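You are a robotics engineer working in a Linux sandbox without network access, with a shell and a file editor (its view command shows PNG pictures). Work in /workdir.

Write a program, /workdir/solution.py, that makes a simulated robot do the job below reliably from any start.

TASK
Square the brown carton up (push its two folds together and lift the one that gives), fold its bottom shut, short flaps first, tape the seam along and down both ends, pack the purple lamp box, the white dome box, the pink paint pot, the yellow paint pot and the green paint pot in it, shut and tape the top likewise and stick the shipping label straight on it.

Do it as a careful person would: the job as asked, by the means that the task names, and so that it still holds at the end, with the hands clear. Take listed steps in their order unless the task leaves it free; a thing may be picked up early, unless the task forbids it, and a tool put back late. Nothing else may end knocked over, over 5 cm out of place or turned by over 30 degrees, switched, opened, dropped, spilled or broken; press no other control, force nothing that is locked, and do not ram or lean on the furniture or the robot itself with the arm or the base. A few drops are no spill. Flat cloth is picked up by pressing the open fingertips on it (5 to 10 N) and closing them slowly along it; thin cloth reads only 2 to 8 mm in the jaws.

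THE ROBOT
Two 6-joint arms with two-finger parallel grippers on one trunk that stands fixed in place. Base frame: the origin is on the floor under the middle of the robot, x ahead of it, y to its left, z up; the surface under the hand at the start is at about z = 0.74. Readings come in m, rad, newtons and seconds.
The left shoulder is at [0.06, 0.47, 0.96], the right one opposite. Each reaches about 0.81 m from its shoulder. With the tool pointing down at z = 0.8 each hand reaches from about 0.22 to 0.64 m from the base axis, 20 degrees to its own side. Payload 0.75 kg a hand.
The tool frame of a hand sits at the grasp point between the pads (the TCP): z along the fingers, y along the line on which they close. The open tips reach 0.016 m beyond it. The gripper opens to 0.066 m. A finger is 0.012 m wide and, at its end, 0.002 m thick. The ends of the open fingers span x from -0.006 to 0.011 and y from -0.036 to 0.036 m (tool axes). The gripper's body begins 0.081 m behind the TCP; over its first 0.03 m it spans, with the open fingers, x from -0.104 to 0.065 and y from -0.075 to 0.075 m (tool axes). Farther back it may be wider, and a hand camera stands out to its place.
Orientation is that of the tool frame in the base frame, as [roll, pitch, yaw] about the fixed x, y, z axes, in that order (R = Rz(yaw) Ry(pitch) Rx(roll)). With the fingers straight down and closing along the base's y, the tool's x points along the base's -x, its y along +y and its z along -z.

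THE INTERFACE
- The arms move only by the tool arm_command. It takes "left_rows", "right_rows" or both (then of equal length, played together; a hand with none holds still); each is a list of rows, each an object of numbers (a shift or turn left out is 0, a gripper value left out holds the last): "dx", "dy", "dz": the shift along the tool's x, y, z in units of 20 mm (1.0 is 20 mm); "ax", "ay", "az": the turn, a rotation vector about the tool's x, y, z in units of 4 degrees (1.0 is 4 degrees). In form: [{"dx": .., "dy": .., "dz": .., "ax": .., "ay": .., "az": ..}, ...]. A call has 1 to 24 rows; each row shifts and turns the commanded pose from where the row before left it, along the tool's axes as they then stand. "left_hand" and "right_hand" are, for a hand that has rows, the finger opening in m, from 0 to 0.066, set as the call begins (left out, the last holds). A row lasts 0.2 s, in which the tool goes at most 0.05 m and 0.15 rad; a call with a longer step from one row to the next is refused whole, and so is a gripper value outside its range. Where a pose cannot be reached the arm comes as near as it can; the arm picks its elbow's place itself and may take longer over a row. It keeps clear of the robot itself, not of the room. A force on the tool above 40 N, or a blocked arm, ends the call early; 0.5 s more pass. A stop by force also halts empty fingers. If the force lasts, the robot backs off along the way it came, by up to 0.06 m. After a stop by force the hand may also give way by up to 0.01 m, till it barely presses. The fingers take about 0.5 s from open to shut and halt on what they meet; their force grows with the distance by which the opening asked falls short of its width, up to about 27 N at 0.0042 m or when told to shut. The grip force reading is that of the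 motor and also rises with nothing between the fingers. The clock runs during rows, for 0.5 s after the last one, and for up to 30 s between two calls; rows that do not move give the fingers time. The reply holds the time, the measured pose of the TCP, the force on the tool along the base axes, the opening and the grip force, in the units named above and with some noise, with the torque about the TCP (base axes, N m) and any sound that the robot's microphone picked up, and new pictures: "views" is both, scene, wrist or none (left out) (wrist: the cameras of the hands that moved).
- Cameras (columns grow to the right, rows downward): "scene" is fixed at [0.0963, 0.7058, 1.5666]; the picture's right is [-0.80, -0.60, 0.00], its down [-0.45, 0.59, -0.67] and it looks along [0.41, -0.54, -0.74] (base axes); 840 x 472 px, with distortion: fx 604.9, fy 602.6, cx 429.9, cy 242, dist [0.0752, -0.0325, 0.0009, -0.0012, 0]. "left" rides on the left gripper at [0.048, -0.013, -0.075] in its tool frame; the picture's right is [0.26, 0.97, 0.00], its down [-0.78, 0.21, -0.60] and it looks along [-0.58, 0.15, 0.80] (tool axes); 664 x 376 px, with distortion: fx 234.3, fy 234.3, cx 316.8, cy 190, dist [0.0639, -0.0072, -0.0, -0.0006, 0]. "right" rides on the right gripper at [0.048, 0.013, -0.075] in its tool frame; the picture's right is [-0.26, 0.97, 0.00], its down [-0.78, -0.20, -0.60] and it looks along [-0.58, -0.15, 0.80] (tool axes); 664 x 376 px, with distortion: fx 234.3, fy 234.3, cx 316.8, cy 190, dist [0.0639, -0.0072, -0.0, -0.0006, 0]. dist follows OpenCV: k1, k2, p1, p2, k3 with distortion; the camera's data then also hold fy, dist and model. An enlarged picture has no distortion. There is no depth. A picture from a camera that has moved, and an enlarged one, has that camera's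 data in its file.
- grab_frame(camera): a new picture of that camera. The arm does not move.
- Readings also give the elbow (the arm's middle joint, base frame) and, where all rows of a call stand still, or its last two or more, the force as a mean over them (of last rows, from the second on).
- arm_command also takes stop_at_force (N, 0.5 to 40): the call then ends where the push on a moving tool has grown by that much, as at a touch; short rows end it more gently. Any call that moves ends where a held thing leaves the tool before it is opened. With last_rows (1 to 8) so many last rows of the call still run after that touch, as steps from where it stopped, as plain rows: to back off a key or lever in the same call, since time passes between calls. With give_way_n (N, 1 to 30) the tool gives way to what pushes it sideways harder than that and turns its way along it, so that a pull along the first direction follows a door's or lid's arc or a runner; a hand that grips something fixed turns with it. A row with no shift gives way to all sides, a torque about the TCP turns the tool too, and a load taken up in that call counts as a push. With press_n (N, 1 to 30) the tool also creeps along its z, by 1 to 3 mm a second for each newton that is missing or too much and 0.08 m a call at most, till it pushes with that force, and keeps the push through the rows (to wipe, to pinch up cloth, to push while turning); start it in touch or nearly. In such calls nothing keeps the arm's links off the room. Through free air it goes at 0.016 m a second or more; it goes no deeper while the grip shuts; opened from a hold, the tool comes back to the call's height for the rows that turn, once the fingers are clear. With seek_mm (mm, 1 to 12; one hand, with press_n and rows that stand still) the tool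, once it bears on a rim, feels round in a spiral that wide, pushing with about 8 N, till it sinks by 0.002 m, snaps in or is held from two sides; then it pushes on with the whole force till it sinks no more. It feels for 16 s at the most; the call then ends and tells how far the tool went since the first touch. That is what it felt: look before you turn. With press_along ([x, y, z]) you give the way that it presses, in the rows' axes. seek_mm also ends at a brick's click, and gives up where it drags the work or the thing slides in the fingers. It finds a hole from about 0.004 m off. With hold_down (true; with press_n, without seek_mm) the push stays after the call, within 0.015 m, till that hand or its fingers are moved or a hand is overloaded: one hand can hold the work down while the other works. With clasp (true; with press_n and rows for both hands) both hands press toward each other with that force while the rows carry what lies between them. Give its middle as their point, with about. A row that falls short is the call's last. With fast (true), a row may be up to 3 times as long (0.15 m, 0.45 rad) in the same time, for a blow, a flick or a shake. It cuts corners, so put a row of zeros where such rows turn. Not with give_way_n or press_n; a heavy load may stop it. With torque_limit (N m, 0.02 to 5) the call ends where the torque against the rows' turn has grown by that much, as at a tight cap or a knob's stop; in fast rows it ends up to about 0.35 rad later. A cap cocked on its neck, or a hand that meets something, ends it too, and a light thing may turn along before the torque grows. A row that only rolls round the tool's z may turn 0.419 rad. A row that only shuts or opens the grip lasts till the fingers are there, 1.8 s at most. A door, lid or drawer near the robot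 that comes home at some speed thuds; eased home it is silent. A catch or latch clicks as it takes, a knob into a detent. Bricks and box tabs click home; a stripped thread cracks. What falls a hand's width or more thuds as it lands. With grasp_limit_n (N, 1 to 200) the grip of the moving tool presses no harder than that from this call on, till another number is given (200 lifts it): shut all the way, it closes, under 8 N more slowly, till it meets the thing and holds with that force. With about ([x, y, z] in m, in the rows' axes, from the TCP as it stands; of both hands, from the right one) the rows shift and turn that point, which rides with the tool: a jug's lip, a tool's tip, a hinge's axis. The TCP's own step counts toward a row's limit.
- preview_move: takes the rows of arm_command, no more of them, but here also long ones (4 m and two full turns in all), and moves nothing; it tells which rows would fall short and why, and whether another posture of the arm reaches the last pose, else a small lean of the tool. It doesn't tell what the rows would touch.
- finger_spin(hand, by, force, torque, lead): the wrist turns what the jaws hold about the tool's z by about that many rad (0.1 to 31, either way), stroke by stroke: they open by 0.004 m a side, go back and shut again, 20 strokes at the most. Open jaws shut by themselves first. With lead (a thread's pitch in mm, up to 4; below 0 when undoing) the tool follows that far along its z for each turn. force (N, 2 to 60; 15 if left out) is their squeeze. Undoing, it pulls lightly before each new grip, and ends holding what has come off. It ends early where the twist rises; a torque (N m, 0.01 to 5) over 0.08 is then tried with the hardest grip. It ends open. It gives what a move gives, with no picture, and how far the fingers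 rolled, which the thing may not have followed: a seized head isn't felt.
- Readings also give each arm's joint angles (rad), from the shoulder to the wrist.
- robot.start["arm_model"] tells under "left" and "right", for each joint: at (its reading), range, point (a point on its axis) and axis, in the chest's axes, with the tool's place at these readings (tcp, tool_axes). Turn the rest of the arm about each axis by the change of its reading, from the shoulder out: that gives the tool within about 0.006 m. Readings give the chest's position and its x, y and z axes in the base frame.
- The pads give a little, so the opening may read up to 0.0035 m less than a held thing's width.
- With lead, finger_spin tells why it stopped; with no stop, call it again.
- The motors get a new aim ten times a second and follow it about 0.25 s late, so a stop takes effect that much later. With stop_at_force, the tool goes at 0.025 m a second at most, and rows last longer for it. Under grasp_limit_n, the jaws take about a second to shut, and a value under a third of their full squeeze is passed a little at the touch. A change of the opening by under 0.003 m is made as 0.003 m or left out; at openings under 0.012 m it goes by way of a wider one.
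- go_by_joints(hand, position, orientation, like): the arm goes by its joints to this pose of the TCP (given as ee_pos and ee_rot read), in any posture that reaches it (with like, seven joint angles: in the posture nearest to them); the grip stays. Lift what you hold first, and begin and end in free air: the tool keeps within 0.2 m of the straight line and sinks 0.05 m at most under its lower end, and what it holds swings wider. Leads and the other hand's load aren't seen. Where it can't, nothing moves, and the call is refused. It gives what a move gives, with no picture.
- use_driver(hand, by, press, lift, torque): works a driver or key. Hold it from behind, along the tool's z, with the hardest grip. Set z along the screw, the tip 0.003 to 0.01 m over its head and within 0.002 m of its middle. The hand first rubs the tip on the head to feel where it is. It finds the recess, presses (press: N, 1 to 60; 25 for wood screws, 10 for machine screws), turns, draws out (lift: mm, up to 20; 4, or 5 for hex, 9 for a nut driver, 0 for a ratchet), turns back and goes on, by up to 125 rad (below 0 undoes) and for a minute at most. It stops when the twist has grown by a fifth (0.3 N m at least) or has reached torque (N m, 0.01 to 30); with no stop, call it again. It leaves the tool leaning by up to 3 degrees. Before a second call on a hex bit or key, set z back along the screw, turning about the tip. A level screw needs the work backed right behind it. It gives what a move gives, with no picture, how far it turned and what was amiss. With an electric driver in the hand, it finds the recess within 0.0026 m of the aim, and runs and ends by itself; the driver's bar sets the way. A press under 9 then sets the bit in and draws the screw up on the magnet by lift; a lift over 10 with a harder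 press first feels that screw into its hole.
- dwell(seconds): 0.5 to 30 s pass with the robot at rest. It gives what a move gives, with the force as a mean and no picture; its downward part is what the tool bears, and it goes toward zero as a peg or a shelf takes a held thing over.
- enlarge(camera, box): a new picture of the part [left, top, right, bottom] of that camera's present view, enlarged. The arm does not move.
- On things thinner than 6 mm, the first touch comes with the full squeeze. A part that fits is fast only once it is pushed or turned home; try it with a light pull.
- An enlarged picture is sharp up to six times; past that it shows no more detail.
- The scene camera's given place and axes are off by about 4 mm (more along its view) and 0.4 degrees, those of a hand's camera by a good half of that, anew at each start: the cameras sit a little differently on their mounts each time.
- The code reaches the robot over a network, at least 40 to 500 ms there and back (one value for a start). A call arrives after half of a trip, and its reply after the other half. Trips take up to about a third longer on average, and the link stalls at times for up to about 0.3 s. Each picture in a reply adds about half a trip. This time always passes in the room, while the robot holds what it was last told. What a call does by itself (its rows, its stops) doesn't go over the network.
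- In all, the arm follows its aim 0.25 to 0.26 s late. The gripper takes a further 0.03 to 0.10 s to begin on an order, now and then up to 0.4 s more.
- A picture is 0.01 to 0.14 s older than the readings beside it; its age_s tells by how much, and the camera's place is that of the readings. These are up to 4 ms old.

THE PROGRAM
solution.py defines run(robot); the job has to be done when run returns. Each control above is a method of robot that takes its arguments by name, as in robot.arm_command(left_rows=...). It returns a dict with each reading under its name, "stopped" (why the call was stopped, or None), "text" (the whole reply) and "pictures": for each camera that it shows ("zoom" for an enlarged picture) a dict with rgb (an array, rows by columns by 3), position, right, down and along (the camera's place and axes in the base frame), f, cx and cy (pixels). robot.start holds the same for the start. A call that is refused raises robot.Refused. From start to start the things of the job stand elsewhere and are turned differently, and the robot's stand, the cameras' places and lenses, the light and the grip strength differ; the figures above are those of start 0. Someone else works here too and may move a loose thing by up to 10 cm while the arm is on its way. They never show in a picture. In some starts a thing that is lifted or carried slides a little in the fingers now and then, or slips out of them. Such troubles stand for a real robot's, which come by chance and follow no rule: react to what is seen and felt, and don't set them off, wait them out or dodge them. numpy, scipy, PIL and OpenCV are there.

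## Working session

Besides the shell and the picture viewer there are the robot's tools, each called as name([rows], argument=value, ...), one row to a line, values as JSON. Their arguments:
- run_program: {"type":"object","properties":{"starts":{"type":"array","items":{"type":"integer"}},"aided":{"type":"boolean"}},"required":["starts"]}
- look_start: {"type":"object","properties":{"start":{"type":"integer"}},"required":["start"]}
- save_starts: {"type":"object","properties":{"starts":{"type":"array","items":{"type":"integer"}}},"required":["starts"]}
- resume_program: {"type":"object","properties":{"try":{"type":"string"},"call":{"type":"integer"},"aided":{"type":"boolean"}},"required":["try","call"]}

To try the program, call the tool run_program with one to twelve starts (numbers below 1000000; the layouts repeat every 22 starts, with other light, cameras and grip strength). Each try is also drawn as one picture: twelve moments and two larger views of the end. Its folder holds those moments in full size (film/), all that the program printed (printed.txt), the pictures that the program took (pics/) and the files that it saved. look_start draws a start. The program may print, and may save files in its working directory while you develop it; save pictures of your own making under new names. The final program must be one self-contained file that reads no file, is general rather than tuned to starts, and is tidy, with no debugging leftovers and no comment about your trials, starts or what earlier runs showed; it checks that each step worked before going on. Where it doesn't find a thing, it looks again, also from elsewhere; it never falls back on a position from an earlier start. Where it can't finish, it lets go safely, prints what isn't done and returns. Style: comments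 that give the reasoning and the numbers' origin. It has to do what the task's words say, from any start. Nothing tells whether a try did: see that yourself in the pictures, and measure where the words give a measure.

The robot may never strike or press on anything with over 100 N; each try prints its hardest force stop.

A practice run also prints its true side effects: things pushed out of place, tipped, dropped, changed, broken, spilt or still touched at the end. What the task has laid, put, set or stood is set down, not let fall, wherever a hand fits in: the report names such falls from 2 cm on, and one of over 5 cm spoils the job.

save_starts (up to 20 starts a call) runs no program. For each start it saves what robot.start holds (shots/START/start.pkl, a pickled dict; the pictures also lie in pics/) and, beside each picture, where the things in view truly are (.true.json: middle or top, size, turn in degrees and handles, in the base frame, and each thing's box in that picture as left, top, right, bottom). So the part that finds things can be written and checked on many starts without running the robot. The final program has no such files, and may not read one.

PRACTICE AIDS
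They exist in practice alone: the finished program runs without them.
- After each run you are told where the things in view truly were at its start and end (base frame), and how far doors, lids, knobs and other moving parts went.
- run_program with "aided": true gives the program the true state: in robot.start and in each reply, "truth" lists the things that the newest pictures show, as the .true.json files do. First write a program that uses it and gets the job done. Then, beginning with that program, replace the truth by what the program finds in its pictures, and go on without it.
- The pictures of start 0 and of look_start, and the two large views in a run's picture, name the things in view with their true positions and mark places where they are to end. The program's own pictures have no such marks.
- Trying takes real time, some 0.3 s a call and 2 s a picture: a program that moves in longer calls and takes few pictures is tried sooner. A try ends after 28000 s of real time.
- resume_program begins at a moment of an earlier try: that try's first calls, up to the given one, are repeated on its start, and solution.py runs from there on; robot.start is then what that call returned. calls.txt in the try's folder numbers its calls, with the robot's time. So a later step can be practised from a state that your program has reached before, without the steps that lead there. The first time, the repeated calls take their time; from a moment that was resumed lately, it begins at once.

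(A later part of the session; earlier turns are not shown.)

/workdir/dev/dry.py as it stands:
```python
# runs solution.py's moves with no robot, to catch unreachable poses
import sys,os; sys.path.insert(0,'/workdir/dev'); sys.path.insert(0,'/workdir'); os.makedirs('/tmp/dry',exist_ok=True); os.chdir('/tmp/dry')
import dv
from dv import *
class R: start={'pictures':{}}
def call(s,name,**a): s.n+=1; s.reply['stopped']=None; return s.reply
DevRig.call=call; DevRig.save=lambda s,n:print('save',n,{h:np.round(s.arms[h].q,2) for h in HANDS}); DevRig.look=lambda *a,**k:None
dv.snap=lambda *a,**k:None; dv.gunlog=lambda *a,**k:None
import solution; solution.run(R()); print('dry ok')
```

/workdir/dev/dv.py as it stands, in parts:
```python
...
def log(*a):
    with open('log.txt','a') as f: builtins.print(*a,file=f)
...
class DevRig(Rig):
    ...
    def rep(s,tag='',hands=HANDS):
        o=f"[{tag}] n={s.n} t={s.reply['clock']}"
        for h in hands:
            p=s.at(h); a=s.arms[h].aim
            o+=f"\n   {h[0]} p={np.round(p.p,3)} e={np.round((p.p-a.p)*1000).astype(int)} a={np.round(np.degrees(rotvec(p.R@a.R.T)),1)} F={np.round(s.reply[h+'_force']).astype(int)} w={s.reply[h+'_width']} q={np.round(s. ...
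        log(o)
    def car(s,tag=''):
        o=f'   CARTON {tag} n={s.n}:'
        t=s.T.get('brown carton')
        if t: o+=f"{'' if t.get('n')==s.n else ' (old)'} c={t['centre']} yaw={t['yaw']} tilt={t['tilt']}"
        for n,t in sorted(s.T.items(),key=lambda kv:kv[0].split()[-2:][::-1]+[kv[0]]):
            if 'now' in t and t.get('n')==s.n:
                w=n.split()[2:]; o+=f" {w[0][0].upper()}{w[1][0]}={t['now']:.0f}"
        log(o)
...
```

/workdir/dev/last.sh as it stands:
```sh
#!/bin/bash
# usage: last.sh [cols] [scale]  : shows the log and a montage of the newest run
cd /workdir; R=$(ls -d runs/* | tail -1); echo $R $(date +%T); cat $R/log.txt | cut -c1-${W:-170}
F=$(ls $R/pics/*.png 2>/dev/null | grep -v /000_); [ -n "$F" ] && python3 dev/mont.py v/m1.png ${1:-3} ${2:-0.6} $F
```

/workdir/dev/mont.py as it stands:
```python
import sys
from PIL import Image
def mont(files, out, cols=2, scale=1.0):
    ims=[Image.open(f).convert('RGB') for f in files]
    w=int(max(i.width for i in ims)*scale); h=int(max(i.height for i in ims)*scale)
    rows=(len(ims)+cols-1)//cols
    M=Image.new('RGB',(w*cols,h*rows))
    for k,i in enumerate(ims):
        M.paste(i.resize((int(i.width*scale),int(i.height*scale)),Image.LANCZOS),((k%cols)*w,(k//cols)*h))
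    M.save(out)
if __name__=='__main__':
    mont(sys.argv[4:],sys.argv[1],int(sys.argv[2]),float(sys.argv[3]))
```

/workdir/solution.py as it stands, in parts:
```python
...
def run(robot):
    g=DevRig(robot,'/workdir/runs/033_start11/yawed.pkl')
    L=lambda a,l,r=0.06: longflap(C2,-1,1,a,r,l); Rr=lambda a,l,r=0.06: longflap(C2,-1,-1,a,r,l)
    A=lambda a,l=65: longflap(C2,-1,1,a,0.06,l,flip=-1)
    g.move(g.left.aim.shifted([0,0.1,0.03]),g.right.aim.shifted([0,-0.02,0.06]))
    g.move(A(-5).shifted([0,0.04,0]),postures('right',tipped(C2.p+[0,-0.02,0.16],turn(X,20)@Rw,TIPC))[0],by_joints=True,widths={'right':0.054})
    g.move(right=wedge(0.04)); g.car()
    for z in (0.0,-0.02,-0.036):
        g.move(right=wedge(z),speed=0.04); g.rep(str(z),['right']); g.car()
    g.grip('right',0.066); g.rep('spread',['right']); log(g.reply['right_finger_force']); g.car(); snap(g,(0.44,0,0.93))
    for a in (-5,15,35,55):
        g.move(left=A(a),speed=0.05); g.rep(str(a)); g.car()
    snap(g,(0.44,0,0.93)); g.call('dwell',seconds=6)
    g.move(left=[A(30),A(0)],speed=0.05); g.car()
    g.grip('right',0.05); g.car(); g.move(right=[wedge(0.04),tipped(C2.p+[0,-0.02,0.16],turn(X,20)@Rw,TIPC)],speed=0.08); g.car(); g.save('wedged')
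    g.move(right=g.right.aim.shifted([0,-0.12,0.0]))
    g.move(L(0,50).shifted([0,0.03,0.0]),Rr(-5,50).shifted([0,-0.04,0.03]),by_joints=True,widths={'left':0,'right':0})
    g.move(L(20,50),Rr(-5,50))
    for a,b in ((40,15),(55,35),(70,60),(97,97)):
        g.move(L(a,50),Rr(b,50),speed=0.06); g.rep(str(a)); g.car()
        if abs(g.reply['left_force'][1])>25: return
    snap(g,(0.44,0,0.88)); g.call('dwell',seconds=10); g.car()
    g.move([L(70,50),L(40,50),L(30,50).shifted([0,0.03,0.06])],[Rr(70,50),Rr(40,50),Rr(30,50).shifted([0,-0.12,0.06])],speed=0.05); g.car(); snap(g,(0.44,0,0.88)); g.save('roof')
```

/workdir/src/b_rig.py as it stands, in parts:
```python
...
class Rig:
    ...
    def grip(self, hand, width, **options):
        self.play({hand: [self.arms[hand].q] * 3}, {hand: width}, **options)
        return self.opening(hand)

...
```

```bash
cd /workdir; W=200 dev/last.sh 3 0.7 | sed 's/ q=.*//; s/ [BLRF]t=[-0-9]*//g; s/ [BR]w=[-0-9]*//g'
```

```text
runs/036_start11 07:21:40
   CARTON  n=88: c=[0.409, 0.067, 0.876] yaw=-179.0 tilt=90 Bb=-0 Fb=0 Lb=76 Rb=75
[0.0] n=89 t=242.6
   r p=[ 0.41  -0.029  0.939] e=[0 0 0] a=[-0.1 -0.3 -0. ] F=[8 9 1] w=0.0536
   CARTON  n=89: c=[0.409, 0.067, 0.876] yaw=-179.0 tilt=90 Bb=-0 Fb=0 Lb=76 Rb=76
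[-0.02] n=90 t=244.2
   r p=[ 0.41  -0.029  0.92 ] e=[0 0 0] a=[ 0.  -0.3  0.1] F=[1 2 6] w=0.0486
   CARTON  n=90: c=[0.409, 0.067, 0.876] yaw=-179.0 tilt=90 Bb=-0 Fb=0 Lb=87 Rb=89
[-0.036] n=91 t=245.8
   r p=[ 0.409 -0.03   0.903] e=[-1 -1 -1] a=[-0.2 -0.2  0.2] F=[2 2 2] w=0.0511
   CARTON  n=91: c=[0.406, 0.067, 0.878] yaw=-178.0 tilt=90 Bb=-0 Fb=0 Lb=100 Rb=102
[spread] n=92 t=247.4
   r p=[ 0.409 -0.03   0.9  ] e=[-1 -1 -3] a=[-0.3 -0.   0.3] F=[-3 -3  0] w=0.0651
0.1
   CARTON  n=92: c=[0.402, 0.066, 0.89] yaw=-177.0 tilt=88 Bb=-0 Fb=-1 Lb=109 Rb=120
[-5] n=94 t=249.8
   l p=[0.41  0.094 0.989] e=[0 0 0] a=[ 0.   0.1 -0.1] F=[-5  3  0] w=0.0
   r p=[ 0.409 -0.03   0.9  ] e=[-1 -1 -3] a=[-0.3 -0.   0.3] F=[-3 -4  0] w=0.0651
   CARTON  n=94: c=[0.402, 0.066, 0.89] yaw=-177.0 tilt=88 Bb=-0 Fb=-2 Lb=109 Rb=120 Lw=91
[15] n=95 t=251.4
   l p=[0.417 0.08  0.984] e=[ 7 10 -4] a=[0.6 0.3 1.2] F=[-5 13 -1] w=0.0
   r p=[ 0.418 -0.038  0.899] e=[ 8 -9 -4] a=[-0.8 -0.1 -0.8] F=[ -1 -11   1] w=0.0648
   CARTON  n=95: c=[0.413, 0.058, 0.889] yaw=-178.0 tilt=88 Bb=-0 Fb=-3 Lb=108 Rb=119 Lw=91
[35] n=96 t=253.0
   l p=[0.422 0.067 0.971] e=[12 15 -9] a=[1.5 0.2 1.6] F=[-4 18 -3] w=0.0
   r p=[ 0.421 -0.041  0.899] e=[ 11 -12  -4] a=[-1.  -0.2 -1.2] F=[ -1 -15   3] w=0.0651
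   CARTON  n=96: c=[0.42, 0.042, 0.89] yaw=178.0 tilt=89 Bb=-0 Fb=-13 Lb=111 Rb=117 Lw=92
[55] n=97 t=254.6
   l p=[0.418 0.048 0.957] e=[  8  11 -11] a=[1.7 0.  0.9] F=[-5 14 -5] w=0.0
   r p=[ 0.421 -0.041  0.899] e=[ 11 -12  -4] a=[-1.  -0.2 -1.1] F=[  0 -11   4] w=0.0655
   CARTON  n=97: c=[0.421, 0.014, 0.897] yaw=178.0 tilt=76 Bb=-0 Fb=-14 Lb=120 Rb=125 Lw=91
   CARTON  n=100: c=[0.413, 0.016, 0.876] yaw=179.0 tilt=72 Bb=-0 Fb=-2 Lb=111 Rb=120 Lw=91
   CARTON  n=101: c=[0.412, 0.024, 0.876] yaw=178.0 tilt=90 Bb=-0 Fb=-1 Lb=100 Rb=102 Lw=89
   CARTON  n=102: c=[0.412, 0.025, 0.876] yaw=178.0 tilt=90 Bb=-0 Fb=-1 Lb=76 Rb=76 Lw=89
SAVED wedged after call 102 /workdir/runs/036_start11
[40] n=107 t=280.6
   l p=[0.422 0.055 0.987] e=[12 16 -1] a=[ 1.  -0.8  1.2] F=[-5 22  3] w=0.0
   r p=[ 0.42  -0.119  1.021] e=[ 10 -14  21] a=[ 1.  -2.6 -1. ] F=[-12 -26  16] w=0.0
   CARTON  n=107: c=[0.415, 0.051, 0.874] yaw=-180.0 tilt=89 Bb=10 Fb=10 Lb=76 Rb=76 Lw=90
   call 108 stopped in row 4 (right hand): the force on the tool passed its limit at 41 N (the readings are from after the stop); the commanded pose is now the measured one ['stops so far: 1, the hard
```

View /workdir/v/m1.png

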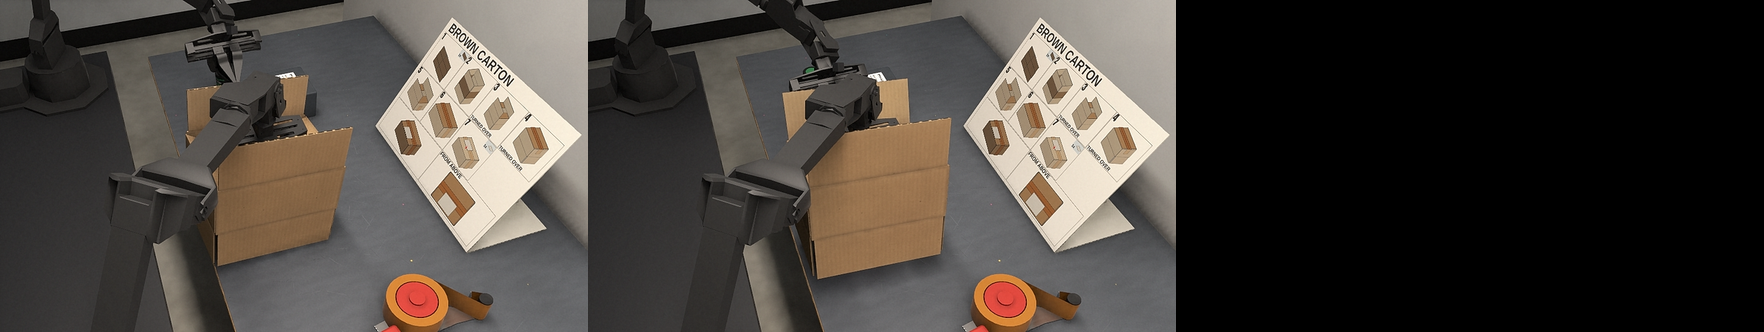

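```bash
cd /workdir; python3 - <<'E'
s=open('solution.py').read()
s=s.replace("widths={'right':0.054}","widths={'right':0.066}").replace("for z in (0.0,-0.02,-0.036)","for z in (0.01,0.0,-0.008)")
s=s.replace("g.grip('right',0.066); g.rep('spread',['right']); log(g.reply['right_finger_force']); g.car(); ","")
s=s.replace("        if abs(g.reply['left_force'][1])>25: return","        if abs(g.reply['left_force'][1])>20: return")
open('solution.py','w').write(s)
E
python3 dev/dry.py
```

```text
save wedged {'left': array([0.52, 0.3 , 1.81, 1.41, 0.92, 1.2 ]), 'right': array([ 0.77,  0.47,  0.99,  0.33,  1.36, -0.82])}
save roof {'left': array([ 0.6 ,  0.24,  1.52,  0.85,  1.  , -1.31]), 'right': array([ 0.3 ,  0.05,  1.77,  0.91,  1.18, -1.58])}
dry ok
```

resume_program(try="033_start11", call=84, aided=true)

```text
start 11: the program ran to its end; ended at 280 s after 23 calls; force stops 0; side effects: parcel back bottom is still touched; parcel front bottom is still touched; picture: runs/037_start11/film.png
truly, at the start (base frame, m): brown carton middle [0.48, 0.085, 0.742], turned -90.0 degrees; purple lamp box middle [0.445, -0.481, 0.756], turned 147.0 degrees; brown carton inside top [0.435, 0.085, 0.828], turned -90.0 degrees; white dome box middle [0.313, -0.424, 0.76], turned 169.0 degrees; pink paint pot middle [0.404, 0.252, 0.76], turned 4.0 degrees; yellow paint pot middle [0.43, 0.347, 0.76], turned -136.0 degrees; green paint pot middle [0.457, 0.494, 0.76], turned -67.0 degrees; shipping label middle [0.555, 0.34, 0.815], turned -90.0 degrees; brown carton back bottom flap middle [0.386, -0.085, 0.752], turned to 0.0 degrees (shut 90.0, open 0.0); brown carton left bottom flap middle [0.39, 0.12, 0.749], turned to 0.0 degrees (shut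 90.0, open 0.0); label feeder middle [0.581, 0.34, 0.777], turned -90.0 degrees; brown carton right bottom flap middle [0.39, -0.12, 0.745], turned to -0.0 degrees (shut 90.0, open 0.0); brown carton left wall middle [0.48, 0.12, 0.749], turned to 2.0 degrees (shut 90.0, open 0.0); brown carton front bottom flap middle [0.386, 0.085, 0.742], turned to 0.0 degrees (shut 90.0, open 0.0); brown carton back wall middle [0.48, -0.085, 0.752], turned to 178.0 degrees (shut 90.0, open 0.0); brown carton right wall middle [0.48, -0.12, 0.745], turned to 2.0 degrees (shut 90.0, open 0.0)
truly, at the end (base frame, m): brown carton middle [0.411, 0.057, 0.876], turned -178.0 degrees; purple lamp box middle [0.445, -0.481, 0.756], turned 147.0 degrees; white dome box middle [0.313, -0.424, 0.76], turned 169.0 degrees; yellow paint pot middle [0.43, 0.347, 0.76], turned -136.0 degrees; green paint pot middle [0.457, 0.494, 0.76], turned -67.0 degrees; shipping label middle [0.555, 0.34, 0.815], turned -90.0 degrees; brown carton front bottom flap middle [0.412, 0.042, 0.968], turned to 20.1 degrees (shut 90.0, open 0.0); brown carton back bottom flap middle [0.416, -0.104, 0.968], turned to 17.1 degrees (shut 90.0, open 0.0); brown carton left bottom flap middle [0.493, -0.028, 0.929], turned to 81.7 degrees (shut 90.0, open 0.0); brown carton back wall middle [0.417, -0.117, 0.876], turned to 89.8 degrees (shut 90.0, open 0.0); brown carton right bottom flap middle [0.335, -0.032, 0.928], turned to 83.3 degrees (shut 90.0, open 0.0); brown carton left wall middle [0.536, -0.027, 0.876], turned to 90.1 degrees (shut 90.0, open 0.0); brown carton right wall middle [0.292, -0.034, 0.876], turned to 90.1 degrees (shut 90.0, open 0.0); brown carton back top flap middle [0.417, -0.115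, 0.783], turned to 1.9 degrees (shut 90.0, open 0.0); brown carton left top flap middle [0.536, -0.027, 0.786], turned to -0.0 degrees (shut 90.0, open 0.0); brown carton right top flap middle [0.292, -0.033, 0.786], turned to -0.0 degrees (shut 90.0, open 0.0)
truly, parts that move: brown carton back bottom flap turns from 90 (shut) to 0 (open) degrees: 0 at the start, -0.1 to 17.1 on the way, 17.1 at the end; brown carton left bottom flap turns from 90 (shut) to 0 (open) degrees: 0 at the start, 0 to 84.9 on the way, 81.7 at the end; brown carton right bottom flap turns from 90 (shut) to 0 (open) degrees: -0 at the start, -0 to 86.8 on the way, 83.3 at the end; brown carton left wall turns from 90 (shut) to 0 (open) degrees: 2 at the start, 2 to 90.5 on the way, 90.1 at the end; brown carton front bottom flap turns from 90 (shut) to 0 (open) degrees: 0 at the start, 0 to 35.1 on the way, 20.1 at the end; brown carton back wall turns from 90 (shut) to 0 (open) degrees: 178 at the start, 89.4 to 178 on the way, 89.8 at the end; brown carton right wall turns from 90 (shut) to 0 (open) degrees: 2 at the start, 2 to 90.6 on the way, 90.1 at the end; brown carton back top flap turns from 90 (shut) to 0 (open) degrees: 0.2 at the start, -0.1 to 2.8 on the way, 1.9 at the end
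SAVED wedged 101
```

```bash
cd /workdir; W=200 dev/last.sh 2 0.7 | sed 's/ q=.*//; s/ [BLRF]t=[-0-9]*//g; s/ [BR]w=[-0-9]*//g'
```

```text
runs/037_start11 07:23:24
   CARTON  n=88: c=[0.409, 0.067, 0.876] yaw=-179.0 tilt=90 Bb=-0 Fb=0 Lb=76 Rb=75
[0.01] n=89 t=242.3
   r p=[ 0.41  -0.03   0.951] e=[ 0 -1  2] a=[-0.1 -0.1  0. ] F=[ 8 10  2] w=0.0658
   CARTON  n=89: c=[0.409, 0.067, 0.876] yaw=-179.0 tilt=90 Bb=-0 Fb=0 Lb=76 Rb=77
[0.0] n=90 t=243.7
   r p=[ 0.41  -0.03   0.946] e=[ 0 -1  7] a=[ 0.5 -0.6 -0. ] F=[7 8 6] w=0.064
   CARTON  n=90: c=[0.409, 0.067, 0.876] yaw=-179.0 tilt=90 Bb=-0 Fb=0 Lb=78 Rb=80
[-0.008] n=91 t=245.1
   r p=[ 0.41  -0.03   0.939] e=[ 0 -1  8] a=[ 0.6 -0.7 -0.1] F=[4 7 6] w=0.0616
   CARTON  n=91: c=[0.409, 0.068, 0.876] yaw=-179.0 tilt=90 Bb=-0 Fb=0 Lb=83 Rb=85
[-5] n=93 t=247.6
   l p=[0.409 0.094 0.987] e=[-1  0 -2] a=[0.1 0.3 0.1] F=[-5  3  0] w=0.0
   r p=[ 0.41  -0.03   0.939] e=[ 0 -1  8] a=[ 0.6 -0.7  0.1] F=[4 6 6] w=0.0616
   CARTON  n=93: c=[0.409, 0.068, 0.876] yaw=-179.0 tilt=90 Bb=-0 Fb=0 Lb=83 Rb=85 Lw=89
[15] n=94 t=249.2
   l p=[0.412 0.075 0.987] e=[ 2  4 -2] a=[0.1 0.  0.3] F=[-5  9  1] w=0.0
   r p=[ 0.41  -0.03   0.939] e=[ 0 -1  8] a=[ 0.6 -0.7  0.1] F=[2 0 6] w=0.0616
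   CARTON  n=94: c=[0.409, 0.068, 0.876] yaw=-179.0 tilt=90 Bb=-0 Fb=9 Lb=83 Rb=85 Lw=89
[35] n=95 t=250.8
   l p=[0.416 0.058 0.983] e=[6 6 3] a=[-0.2 -0.1  1. ] F=[-5 11  4] w=0.0
   r p=[ 0.415 -0.035  0.938] e=[ 5 -6  6] a=[ 0.1 -0.8 -0.6] F=[ 2 -3  2] w=0.0616
   CARTON  n=95: c=[0.412, 0.063, 0.876] yaw=-179.0 tilt=90 Bb=-0 Fb=22 Lb=84 Rb=86 Lw=90
[55] n=96 t=252.4
   l p=[0.418 0.045 0.978] e=[ 8  8 10] a=[-0.7 -0.5  1.1] F=[-6 15  8] w=0.0
   r p=[ 0.419 -0.039  0.938] e=[  9 -10   6] a=[-0.3 -1.  -1.2] F=[ 3 -6 -2] w=0.0616
   CARTON  n=96: c=[0.414, 0.058, 0.876] yaw=-178.0 tilt=90 Bb=-0 Fb=31 Lb=84 Rb=86 Lw=90
   CARTON  n=99: c=[0.408, 0.062, 0.876] yaw=-177.0 tilt=90 Bb=-0 Fb=18 Lb=85 Rb=87 Lw=90
   CARTON  n=100: c=[0.408, 0.062, 0.876] yaw=-177.0 tilt=90 Bb=-0 Fb=17 Lb=81 Rb=83 Lw=90
   CARTON  n=101: c=[0.408, 0.062, 0.876] yaw=-177.0 tilt=90 Bb=-0 Fb=17 Lb=81 Rb=83 Lw=90
SAVED wedged after call 101 /workdir/runs/037_start11
[40] n=106 t=278.1
   l p=[0.419 0.05  0.991] e=[ 9 11  3] a=[ 0.3 -0.7  1. ] F=[-5 18  5] w=0.0
   r p=[ 0.418 -0.118  0.998] e=[  8 -13  -1] a=[-0.4 -0.6 -1.2] F=[ -4 -16   4] w=0.0
   CARTON  n=106: c=[0.411, 0.056, 0.876] yaw=-178.0 tilt=90 Bb=14 Fb=18 Lb=81 Rb=83 Lw=90
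[55] n=107 t=279.7
   l p=[0.431 0.051 0.987] e=[21 22  9] a=[ 0.4 -1.5  2.5] F=[-6 31 10] w=0.0
   r p=[ 0.436 -0.114  0.994] e=[ 26 -30   3] a=[-0.9 -1.6 -3.4] F=[ -4 -32   8] w=0.0
   CARTON  n=107: c=[0.411, 0.057, 0.876] yaw=-178.0 tilt=90 Bb=17 Fb=20 Lb=82 Rb=83 Lw=90
```

View /workdir/v/m1.png

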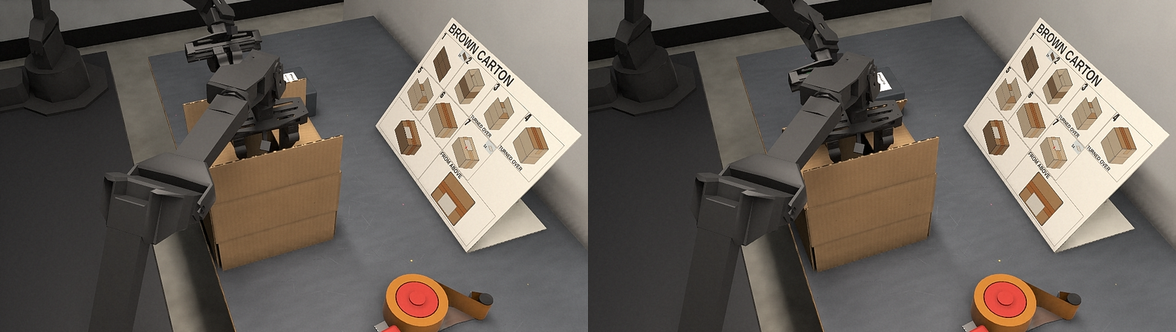

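```bash
cd /workdir && ls -la . src dev st
```

```text
.:
total 48
drwxr-xr-x 10 agent agent 4096 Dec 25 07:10 .
drwxr-xr-x 22 root  root  4096 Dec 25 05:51 ..
drwxr-xr-x  3 agent agent 4096 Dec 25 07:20 dev
drwxr-xr-x  2 agent agent 4096 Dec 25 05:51 pics
drwxr-xr-x 39 agent agent 4096 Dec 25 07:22 runs
drwxr-xr-x 22 agent agent 4096 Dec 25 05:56 shots
-rw-r--r--  1 agent agent 2175 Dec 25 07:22 solution.py
drwxr-xr-x  2 agent agent 4096 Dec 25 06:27 src
drwxr-xr-x  2 agent agent 4096 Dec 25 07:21 st
drwxr-xr-x  3 agent agent 4096 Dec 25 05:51 start0
drwxr-xr-x  2 agent agent 4096 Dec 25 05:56 v

dev:
total 68
drwxr-xr-x  3 agent agent 4096 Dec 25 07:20 .
drwxr-xr-x 10 agent agent 4096 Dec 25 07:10 ..
drwxr-xr-x  2 agent agent 4096 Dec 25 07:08 __pycache__
-rw-r--r--  1 agent agent 3680 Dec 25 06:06 an1.py
-rw-r--r--  1 agent agent 3365 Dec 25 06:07 an2.py
-rw-r--r--  1 agent agent  521 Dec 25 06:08 an3.py
-rw-r--r--  1 agent agent 1270 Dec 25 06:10 an4.py
-rw-r--r--  1 agent agent  579 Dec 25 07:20 dry.py
-rw-r--r--  1 agent agent 5291 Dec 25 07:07 dv.py
-rw-r--r--  1 agent agent 2238 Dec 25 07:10 e_stand.py
-rwxr-xr-x  1 agent agent  307 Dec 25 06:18 last.sh
-rw-r--r--  1 agent agent 1888 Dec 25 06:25 lay.py
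-rw-r--r--  1 agent agent 3229 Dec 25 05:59 lib0.py
-rw-r--r--  1 agent agent  534 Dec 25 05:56 mont.py
-rw-r--r--  1 agent agent 4753 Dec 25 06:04 mot.py

src:
total 44
drwxr-xr-x  2 agent agent 4096 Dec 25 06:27 .
drwxr-xr-x 10 agent agent 4096 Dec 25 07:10 ..
-rw-r--r--  1 agent agent 8076 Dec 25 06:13 a_core.py
-rw-r--r--  1 agent agent 9591 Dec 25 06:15 b_rig.py
-rw-r--r--  1 agent agent 4200 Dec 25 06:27 c_carton.py
-rw-r--r--  1 agent agent 6880 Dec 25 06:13 d_calib.py

st:
total 16520
drwxr-xr-x  2 agent agent    4096 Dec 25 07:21 .
drwxr-xr-x 10 agent agent    4096 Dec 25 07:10 ..
-rw-r--r--  1 agent agent   11429 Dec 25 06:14 cal.pkl
-rw-r--r--  1 agent agent 1201998 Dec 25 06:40 gun0.pkl
-rw-r--r--  1 agent agent 1204837 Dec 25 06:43 gun1.pkl
-rw-r--r--  1 agent agent 1204903 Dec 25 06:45 gun2.pkl
-rw-r--r--  1 agent agent 1205045 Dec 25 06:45 gun3.pkl
-rw-r--r--  1 agent agent 1204999 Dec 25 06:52 gun4.pkl
-rw-r--r--  1 agent agent 1205009 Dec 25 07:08 short.pkl
-rw-r--r--  1 agent agent 1201800 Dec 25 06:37 sq.pkl
-rw-r--r--  1 agent agent 1204868 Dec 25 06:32 sq120.pkl
-rw-r--r--  1 agent agent 1204969 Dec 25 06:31 sq66.pkl
-rw-r--r--  1 agent agent 1204823 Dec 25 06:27 sq9.pkl
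-rw-r--r--  1 agent agent 1201800 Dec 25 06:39 sq91.pkl
-rw-r--r--  1 agent agent 1204802 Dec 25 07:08 stood.pkl
-rw-r--r--  1 agent agent 1201770 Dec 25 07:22 wedged.pkl
-rw-r--r--  1 agent agent 1201935 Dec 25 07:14 yawed.pkl
```

```bash
cd /workdir && cat solution.py && cat dev/dv.py && cat dev/last.sh && cat dev/dry.py
```

```text
import sys; sys.path.insert(0,'/workdir/dev')
from dv import *
C2=Pose([0.41,-0.02,0.876])
def longflap(C,end,side,ang,r,lean,depth=0.0,w=0.0,flip=1,x=0):
    out=Y*side; up=Z; a=np.radians(ang)
    along=up*np.cos(a)-out*np.sin(a); n=out*np.cos(a)+up*np.sin(a)
    p=C.p+out*0.087+up*0.051+along*r+n*0.002+X*x
    l=np.radians(lean); R=axes_zx(-up*np.cos(l)-out*np.sin(l),out*flip)
    return touch(p,R,-n,w,depth)
Rh=axes_zx(turn(Y,-25)@-Z,-X)
hold=lambda z,x=-0.09,w=0.066: touch(C2.p+[x,0,0.053+z],Rh,-Z,0)
Rw=axes_zx(turn(X,6)@-Z,-Y)
wedge=lambda z: tipped(C2.p+[0,-0.012,0.047+z],Rw,TIPC)
def run(robot):
    g=DevRig(robot,'/workdir/runs/033_start11/yawed.pkl')
    L=lambda a,l,r=0.06: longflap(C2,-1,1,a,r,l); Rr=lambda a,l,r=0.06: longflap(C2,-1,-1,a,r,l)
    A=lambda a,l=65: longflap(C2,-1,1,a,0.06,l,flip=-1)
    g.move(g.left.aim.shifted([0,0.1,0.03]),g.right.aim.shifted([0,-0.02,0.06]))
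    g.move(A(-5).shifted([0,0.04,0]),postures('right',tipped(C2.p+[0,-0.02,0.16],turn(X,20)@Rw,TIPC))[0],by_joints=True,widths={'right':0.066})
    g.move(right=wedge(0.04)); g.car()
    for z in (0.01,0.0,-0.008):
        g.move(right=wedge(z),speed=0.04); g.rep(str(z),['right']); g.car()
    snap(g,(0.44,0,0.93))
    for a in (-5,15,35,55):
        g.move(left=A(a),speed=0.05); g.rep(str(a)); g.car()
    snap(g,(0.44,0,0.93)); g.call('dwell',seconds=6)
    g.move(left=[A(30),A(0)],speed=0.05); g.car()
    g.grip('right',0.05); g.car(); g.move(right=[wedge(0.04),tipped(C2.p+[0,-0.02,0.16],turn(X,20)@Rw,TIPC)],speed=0.08); g.car(); g.save('wedged')
    g.move(right=g.right.aim.shifted([0,-0.12,0.0]))
    g.move(L(0,50).shifted([0,0.03,0.0]),Rr(-5,50).shifted([0,-0.04,0.03]),by_joints=True,widths={'left':0,'right':0})
    g.move(L(20,50),Rr(-5,50))
    for a,b in ((40,15),(55,35),(70,60),(97,97)):
        g.move(L(a,50),Rr(b,50),speed=0.06); g.rep(str(a)); g.car()
        if abs(g.reply['left_force'][1])>20: return
    snap(g,(0.44,0,0.88)); g.call('dwell',seconds=10); g.car()
    g.move([L(70,50),L(40,50),L(30,50).shifted([0,0.03,0.06])],[Rr(70,50),Rr(40,50),Rr(30,50).shifted([0,-0.12,0.06])],speed=0.05); g.car(); snap(g,(0.44,0,0.88)); g.save('roof')
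# development helpers: loads the source parts into one namespace
import glob, os, pickle, builtins, time, json
for _f in sorted(glob.glob('/workdir/src/*.py')): exec(compile(open(_f).read(),_f,'exec'))
np.set_printoptions(precision=4,suppress=True,linewidth=200)
def log(*a):
    with open('log.txt','a') as f: builtins.print(*a,file=f)
SHORT={'brown carton':'C'}
class DevRig(Rig):
    T={}
    def __init__(s,robot,state=None):
        s.T={}; s.n=0; s.track=[]
        for t in robot.start.get('truth') or []: s.T[t['name']]=t
        if state:
            st=pickle.load(open(state,'rb')); s.__dict__.update(st); s.robot=robot
        else: Rig.__init__(s,robot)
    def call(s,name,**a):
        r=Rig.call(s,name,**a); s.n+=1
        for t in r.get('truth') or []: t['n']=s.n; s.T[t['name']]=t
        if 'left_ee_pos' in r:
            extra=[l for l in r['text'].split('\n') if not l.startswith(('left_','right_','clock','chest','left joints','right joints'))]
            if extra or r['stopped']: log('   call',s.n,r['stopped'],extra)
        return r
    def save(s,name):
        d={k:v for k,v in s.__dict__.items() if k!='robot'}; d['reply']={k:v for k,v in s.reply.items() if k!='pictures'}
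        os.makedirs('/workdir/st',exist_ok=True)
        pickle.dump(d,open(f'/workdir/st/{name}.pkl','wb')); pickle.dump(d,open(f'{name}.pkl','wb')); log('SAVED',name,'after call',s.n,os.getcwd()); builtins.print('SAVED',name,s.n)
    def rep(s,tag='',hands=HANDS):
        o=f"[{tag}] n={s.n} t={s.reply['clock']}"
        for h in hands:
            p=s.at(h); a=s.arms[h].aim
            o+=f"\n   {h[0]} p={np.round(p.p,3)} e={np.round((p.p-a.p)*1000).astype(int)} a={np.round(np.degrees(rotvec(p.R@a.R.T)),1)} F={np.round(s.reply[h+'_force']).astype(int)} w={s.reply[h+'_width']} q={np.round(s.joints(h),2)}"
        log(o)
    def car(s,tag=''):
        o=f'   CARTON {tag} n={s.n}:'
        t=s.T.get('brown carton')
        if t: o+=f"{'' if t.get('n')==s.n else ' (old)'} c={t['centre']} yaw={t['yaw']} tilt={t['tilt']}"
        for n,t in sorted(s.T.items(),key=lambda kv:kv[0].split()[-2:][::-1]+[kv[0]]):
            if 'now' in t and t.get('n')==s.n:
                w=n.split()[2:]; o+=f" {w[0][0].upper()}{w[1][0]}={t['now']:.0f}"
        log(o)
def loadview(path):
    c=json.load(open(path.replace('.png','.json'))); c['rgb']=cv2.imread(path)[:,:,::-1].copy(); return c
def show(ims,cols=2,scale=1.0,out='/workdir/v/m1.png'):
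    h=max(i.shape[0] for i in ims); w=max(i.shape[1] for i in ims); rows=(len(ims)+cols-1)//cols
    M=np.zeros((h*rows,w*cols,3),np.uint8)
    for k,i in enumerate(ims): M[k//cols*h:k//cols*h+i.shape[0],k%cols*w:k%cols*w+i.shape[1]]=i
    cv2.imwrite(out,cv2.resize(M,None,fx=scale,fy=scale,interpolation=cv2.INTER_AREA)[:,:,::-1])
def dots(im,uv,col=(0,255,0),r=1):
    for p in uv:
        if np.all(np.abs(p)<3000): cv2.circle(im,(int(round(p[0]*4)),int(round(p[1]*4))),int(r*4),col,-1,cv2.LINE_AA,2)
    return im
def tipped(p,R,tip=(0.004,0,0.016)): return Pose(np.array(p,float)-R@np.array(tip,float),R)
def snap(g,c=(0.47,0.03,0.83),r=(0.2,0.27,0.12)):
    if not hasattr(g,'sv'): g.sv=View(loadview(sorted(glob.glob('pics/000_scene.png') or glob.glob('/workdir/runs/008_start11/pics/000_scene.png'))[0]))
    uv=g.sv.project(Slab(Pose(c),r).corners()); lo=np.maximum(uv.min(0),0); hi=np.minimum(uv.max(0),g.sv.size-1)
    return g.view_of('scene',g.call('enlarge',camera='scene',box=[int(x) for x in (*lo,*hi)])['pictures']['zoom'])
def gunlog(g,tag=''):
    t=g.T['red tape gun']; p=g.at('right').inv()
    c=p(t['centre']); h=p(t['handles'][0])
    log(f"   GUN {tag} n={g.n}/{t['n']} c={t['centre']} yaw={t['yaw']} tilt={t['tilt']} in tool: c={np.round(c*1000)} h={np.round(h*1000)} w={g.opening('right')} ff={g.reply['right_finger_force']} F={np.round(g.reply['right_force'],1)} T={g.reply['right_wrist_torque']}",[k for k in t if k not in('name','centre','size','yaw','tilt','foot_top_z','handles','n')])
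TIPC=vec(0.0045,0,0.016)
def touch(point,R,push,opening=0.0,depth=0.0):
    "tool pose whose tip's foremost corner touches the plane through point (push = direction into it)"
    push=unit(push); back=0.0055*abs(R[:,0]@push)+(opening/2+0.002)*abs(R[:,1]@push)
    return Pose(np.array(point,float)+push*(depth-back)-R@TIPC,R)
def tcarton(g):
    "centre frame of the tube from the truth: x along long wall, z toward top flaps"
    T={k[13:]:v for k,v in g.T.items() if k.startswith('brown carton ') and v.get('n')==g.n and 'pivot' in v}
    return T
def parts(g):
    for k,v in sorted(tcarton(g).items()): log('      ',k,v['centre'],v['axis'],v['now'])
def reach(hand,*poses):
    for P in poses: builtins.print(hand,np.round(P.p,3),np.round(P.R[:,2],2),[np.round(q,2) for q in postures(hand,P)])
def swing(hand,a,b,point,n=12,arc=0.0):
    "wrist joints go straight from a to b while the tool-fixed point goes straight"
    pa,pb=forward(hand,a)(point),forward(hand,b)(point); out=[]; q=a.copy()
    for t in np.arange(1,n+1)/n:
        q=np.r_[q[:3],(a+(b-a)*t)[3:]]; goal=pa+(pb-pa)*t+Z*arc*np.sin(np.pi*t)
        for _ in range(8):
            P,ax,pt=chain(hand,q); p=P(point); J=np.cross(ax[:3],p-pt[:3]).T
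            q[:3]+=np.clip(np.linalg.solve(J,goal-p),-0.2,0.2)
        out.append(q.copy())
    return out
#!/bin/bash
# usage: last.sh [cols] [scale]  : shows the log and a montage of the newest run
cd /workdir; R=$(ls -d runs/* | tail -1); echo $R $(date +%T); cat $R/log.txt | cut -c1-${W:-170}
F=$(ls $R/pics/*.png 2>/dev/null | grep -v /000_); [ -n "$F" ] && python3 dev/mont.py v/m1.png ${1:-3} ${2:-0.6} $F
# runs solution.py's moves with no robot, to catch unreachable poses
import sys,os; sys.path.insert(0,'/workdir/dev'); sys.path.insert(0,'/workdir'); os.makedirs('/tmp/dry',exist_ok=True); os.chdir('/tmp/dry')
import dv
from dv import *
class R: start={'pictures':{}}
def call(s,name,**a): s.n+=1; s.reply['stopped']=None; return s.reply
DevRig.call=call; DevRig.save=lambda s,n:print('save',n,{h:np.round(s.arms[h].q,2) for h in HANDS}); DevRig.look=lambda *a,**k:None
dv.snap=lambda *a,**k:None; dv.gunlog=lambda *a,**k:None
import solution; solution.run(R()); print('dry ok')
```

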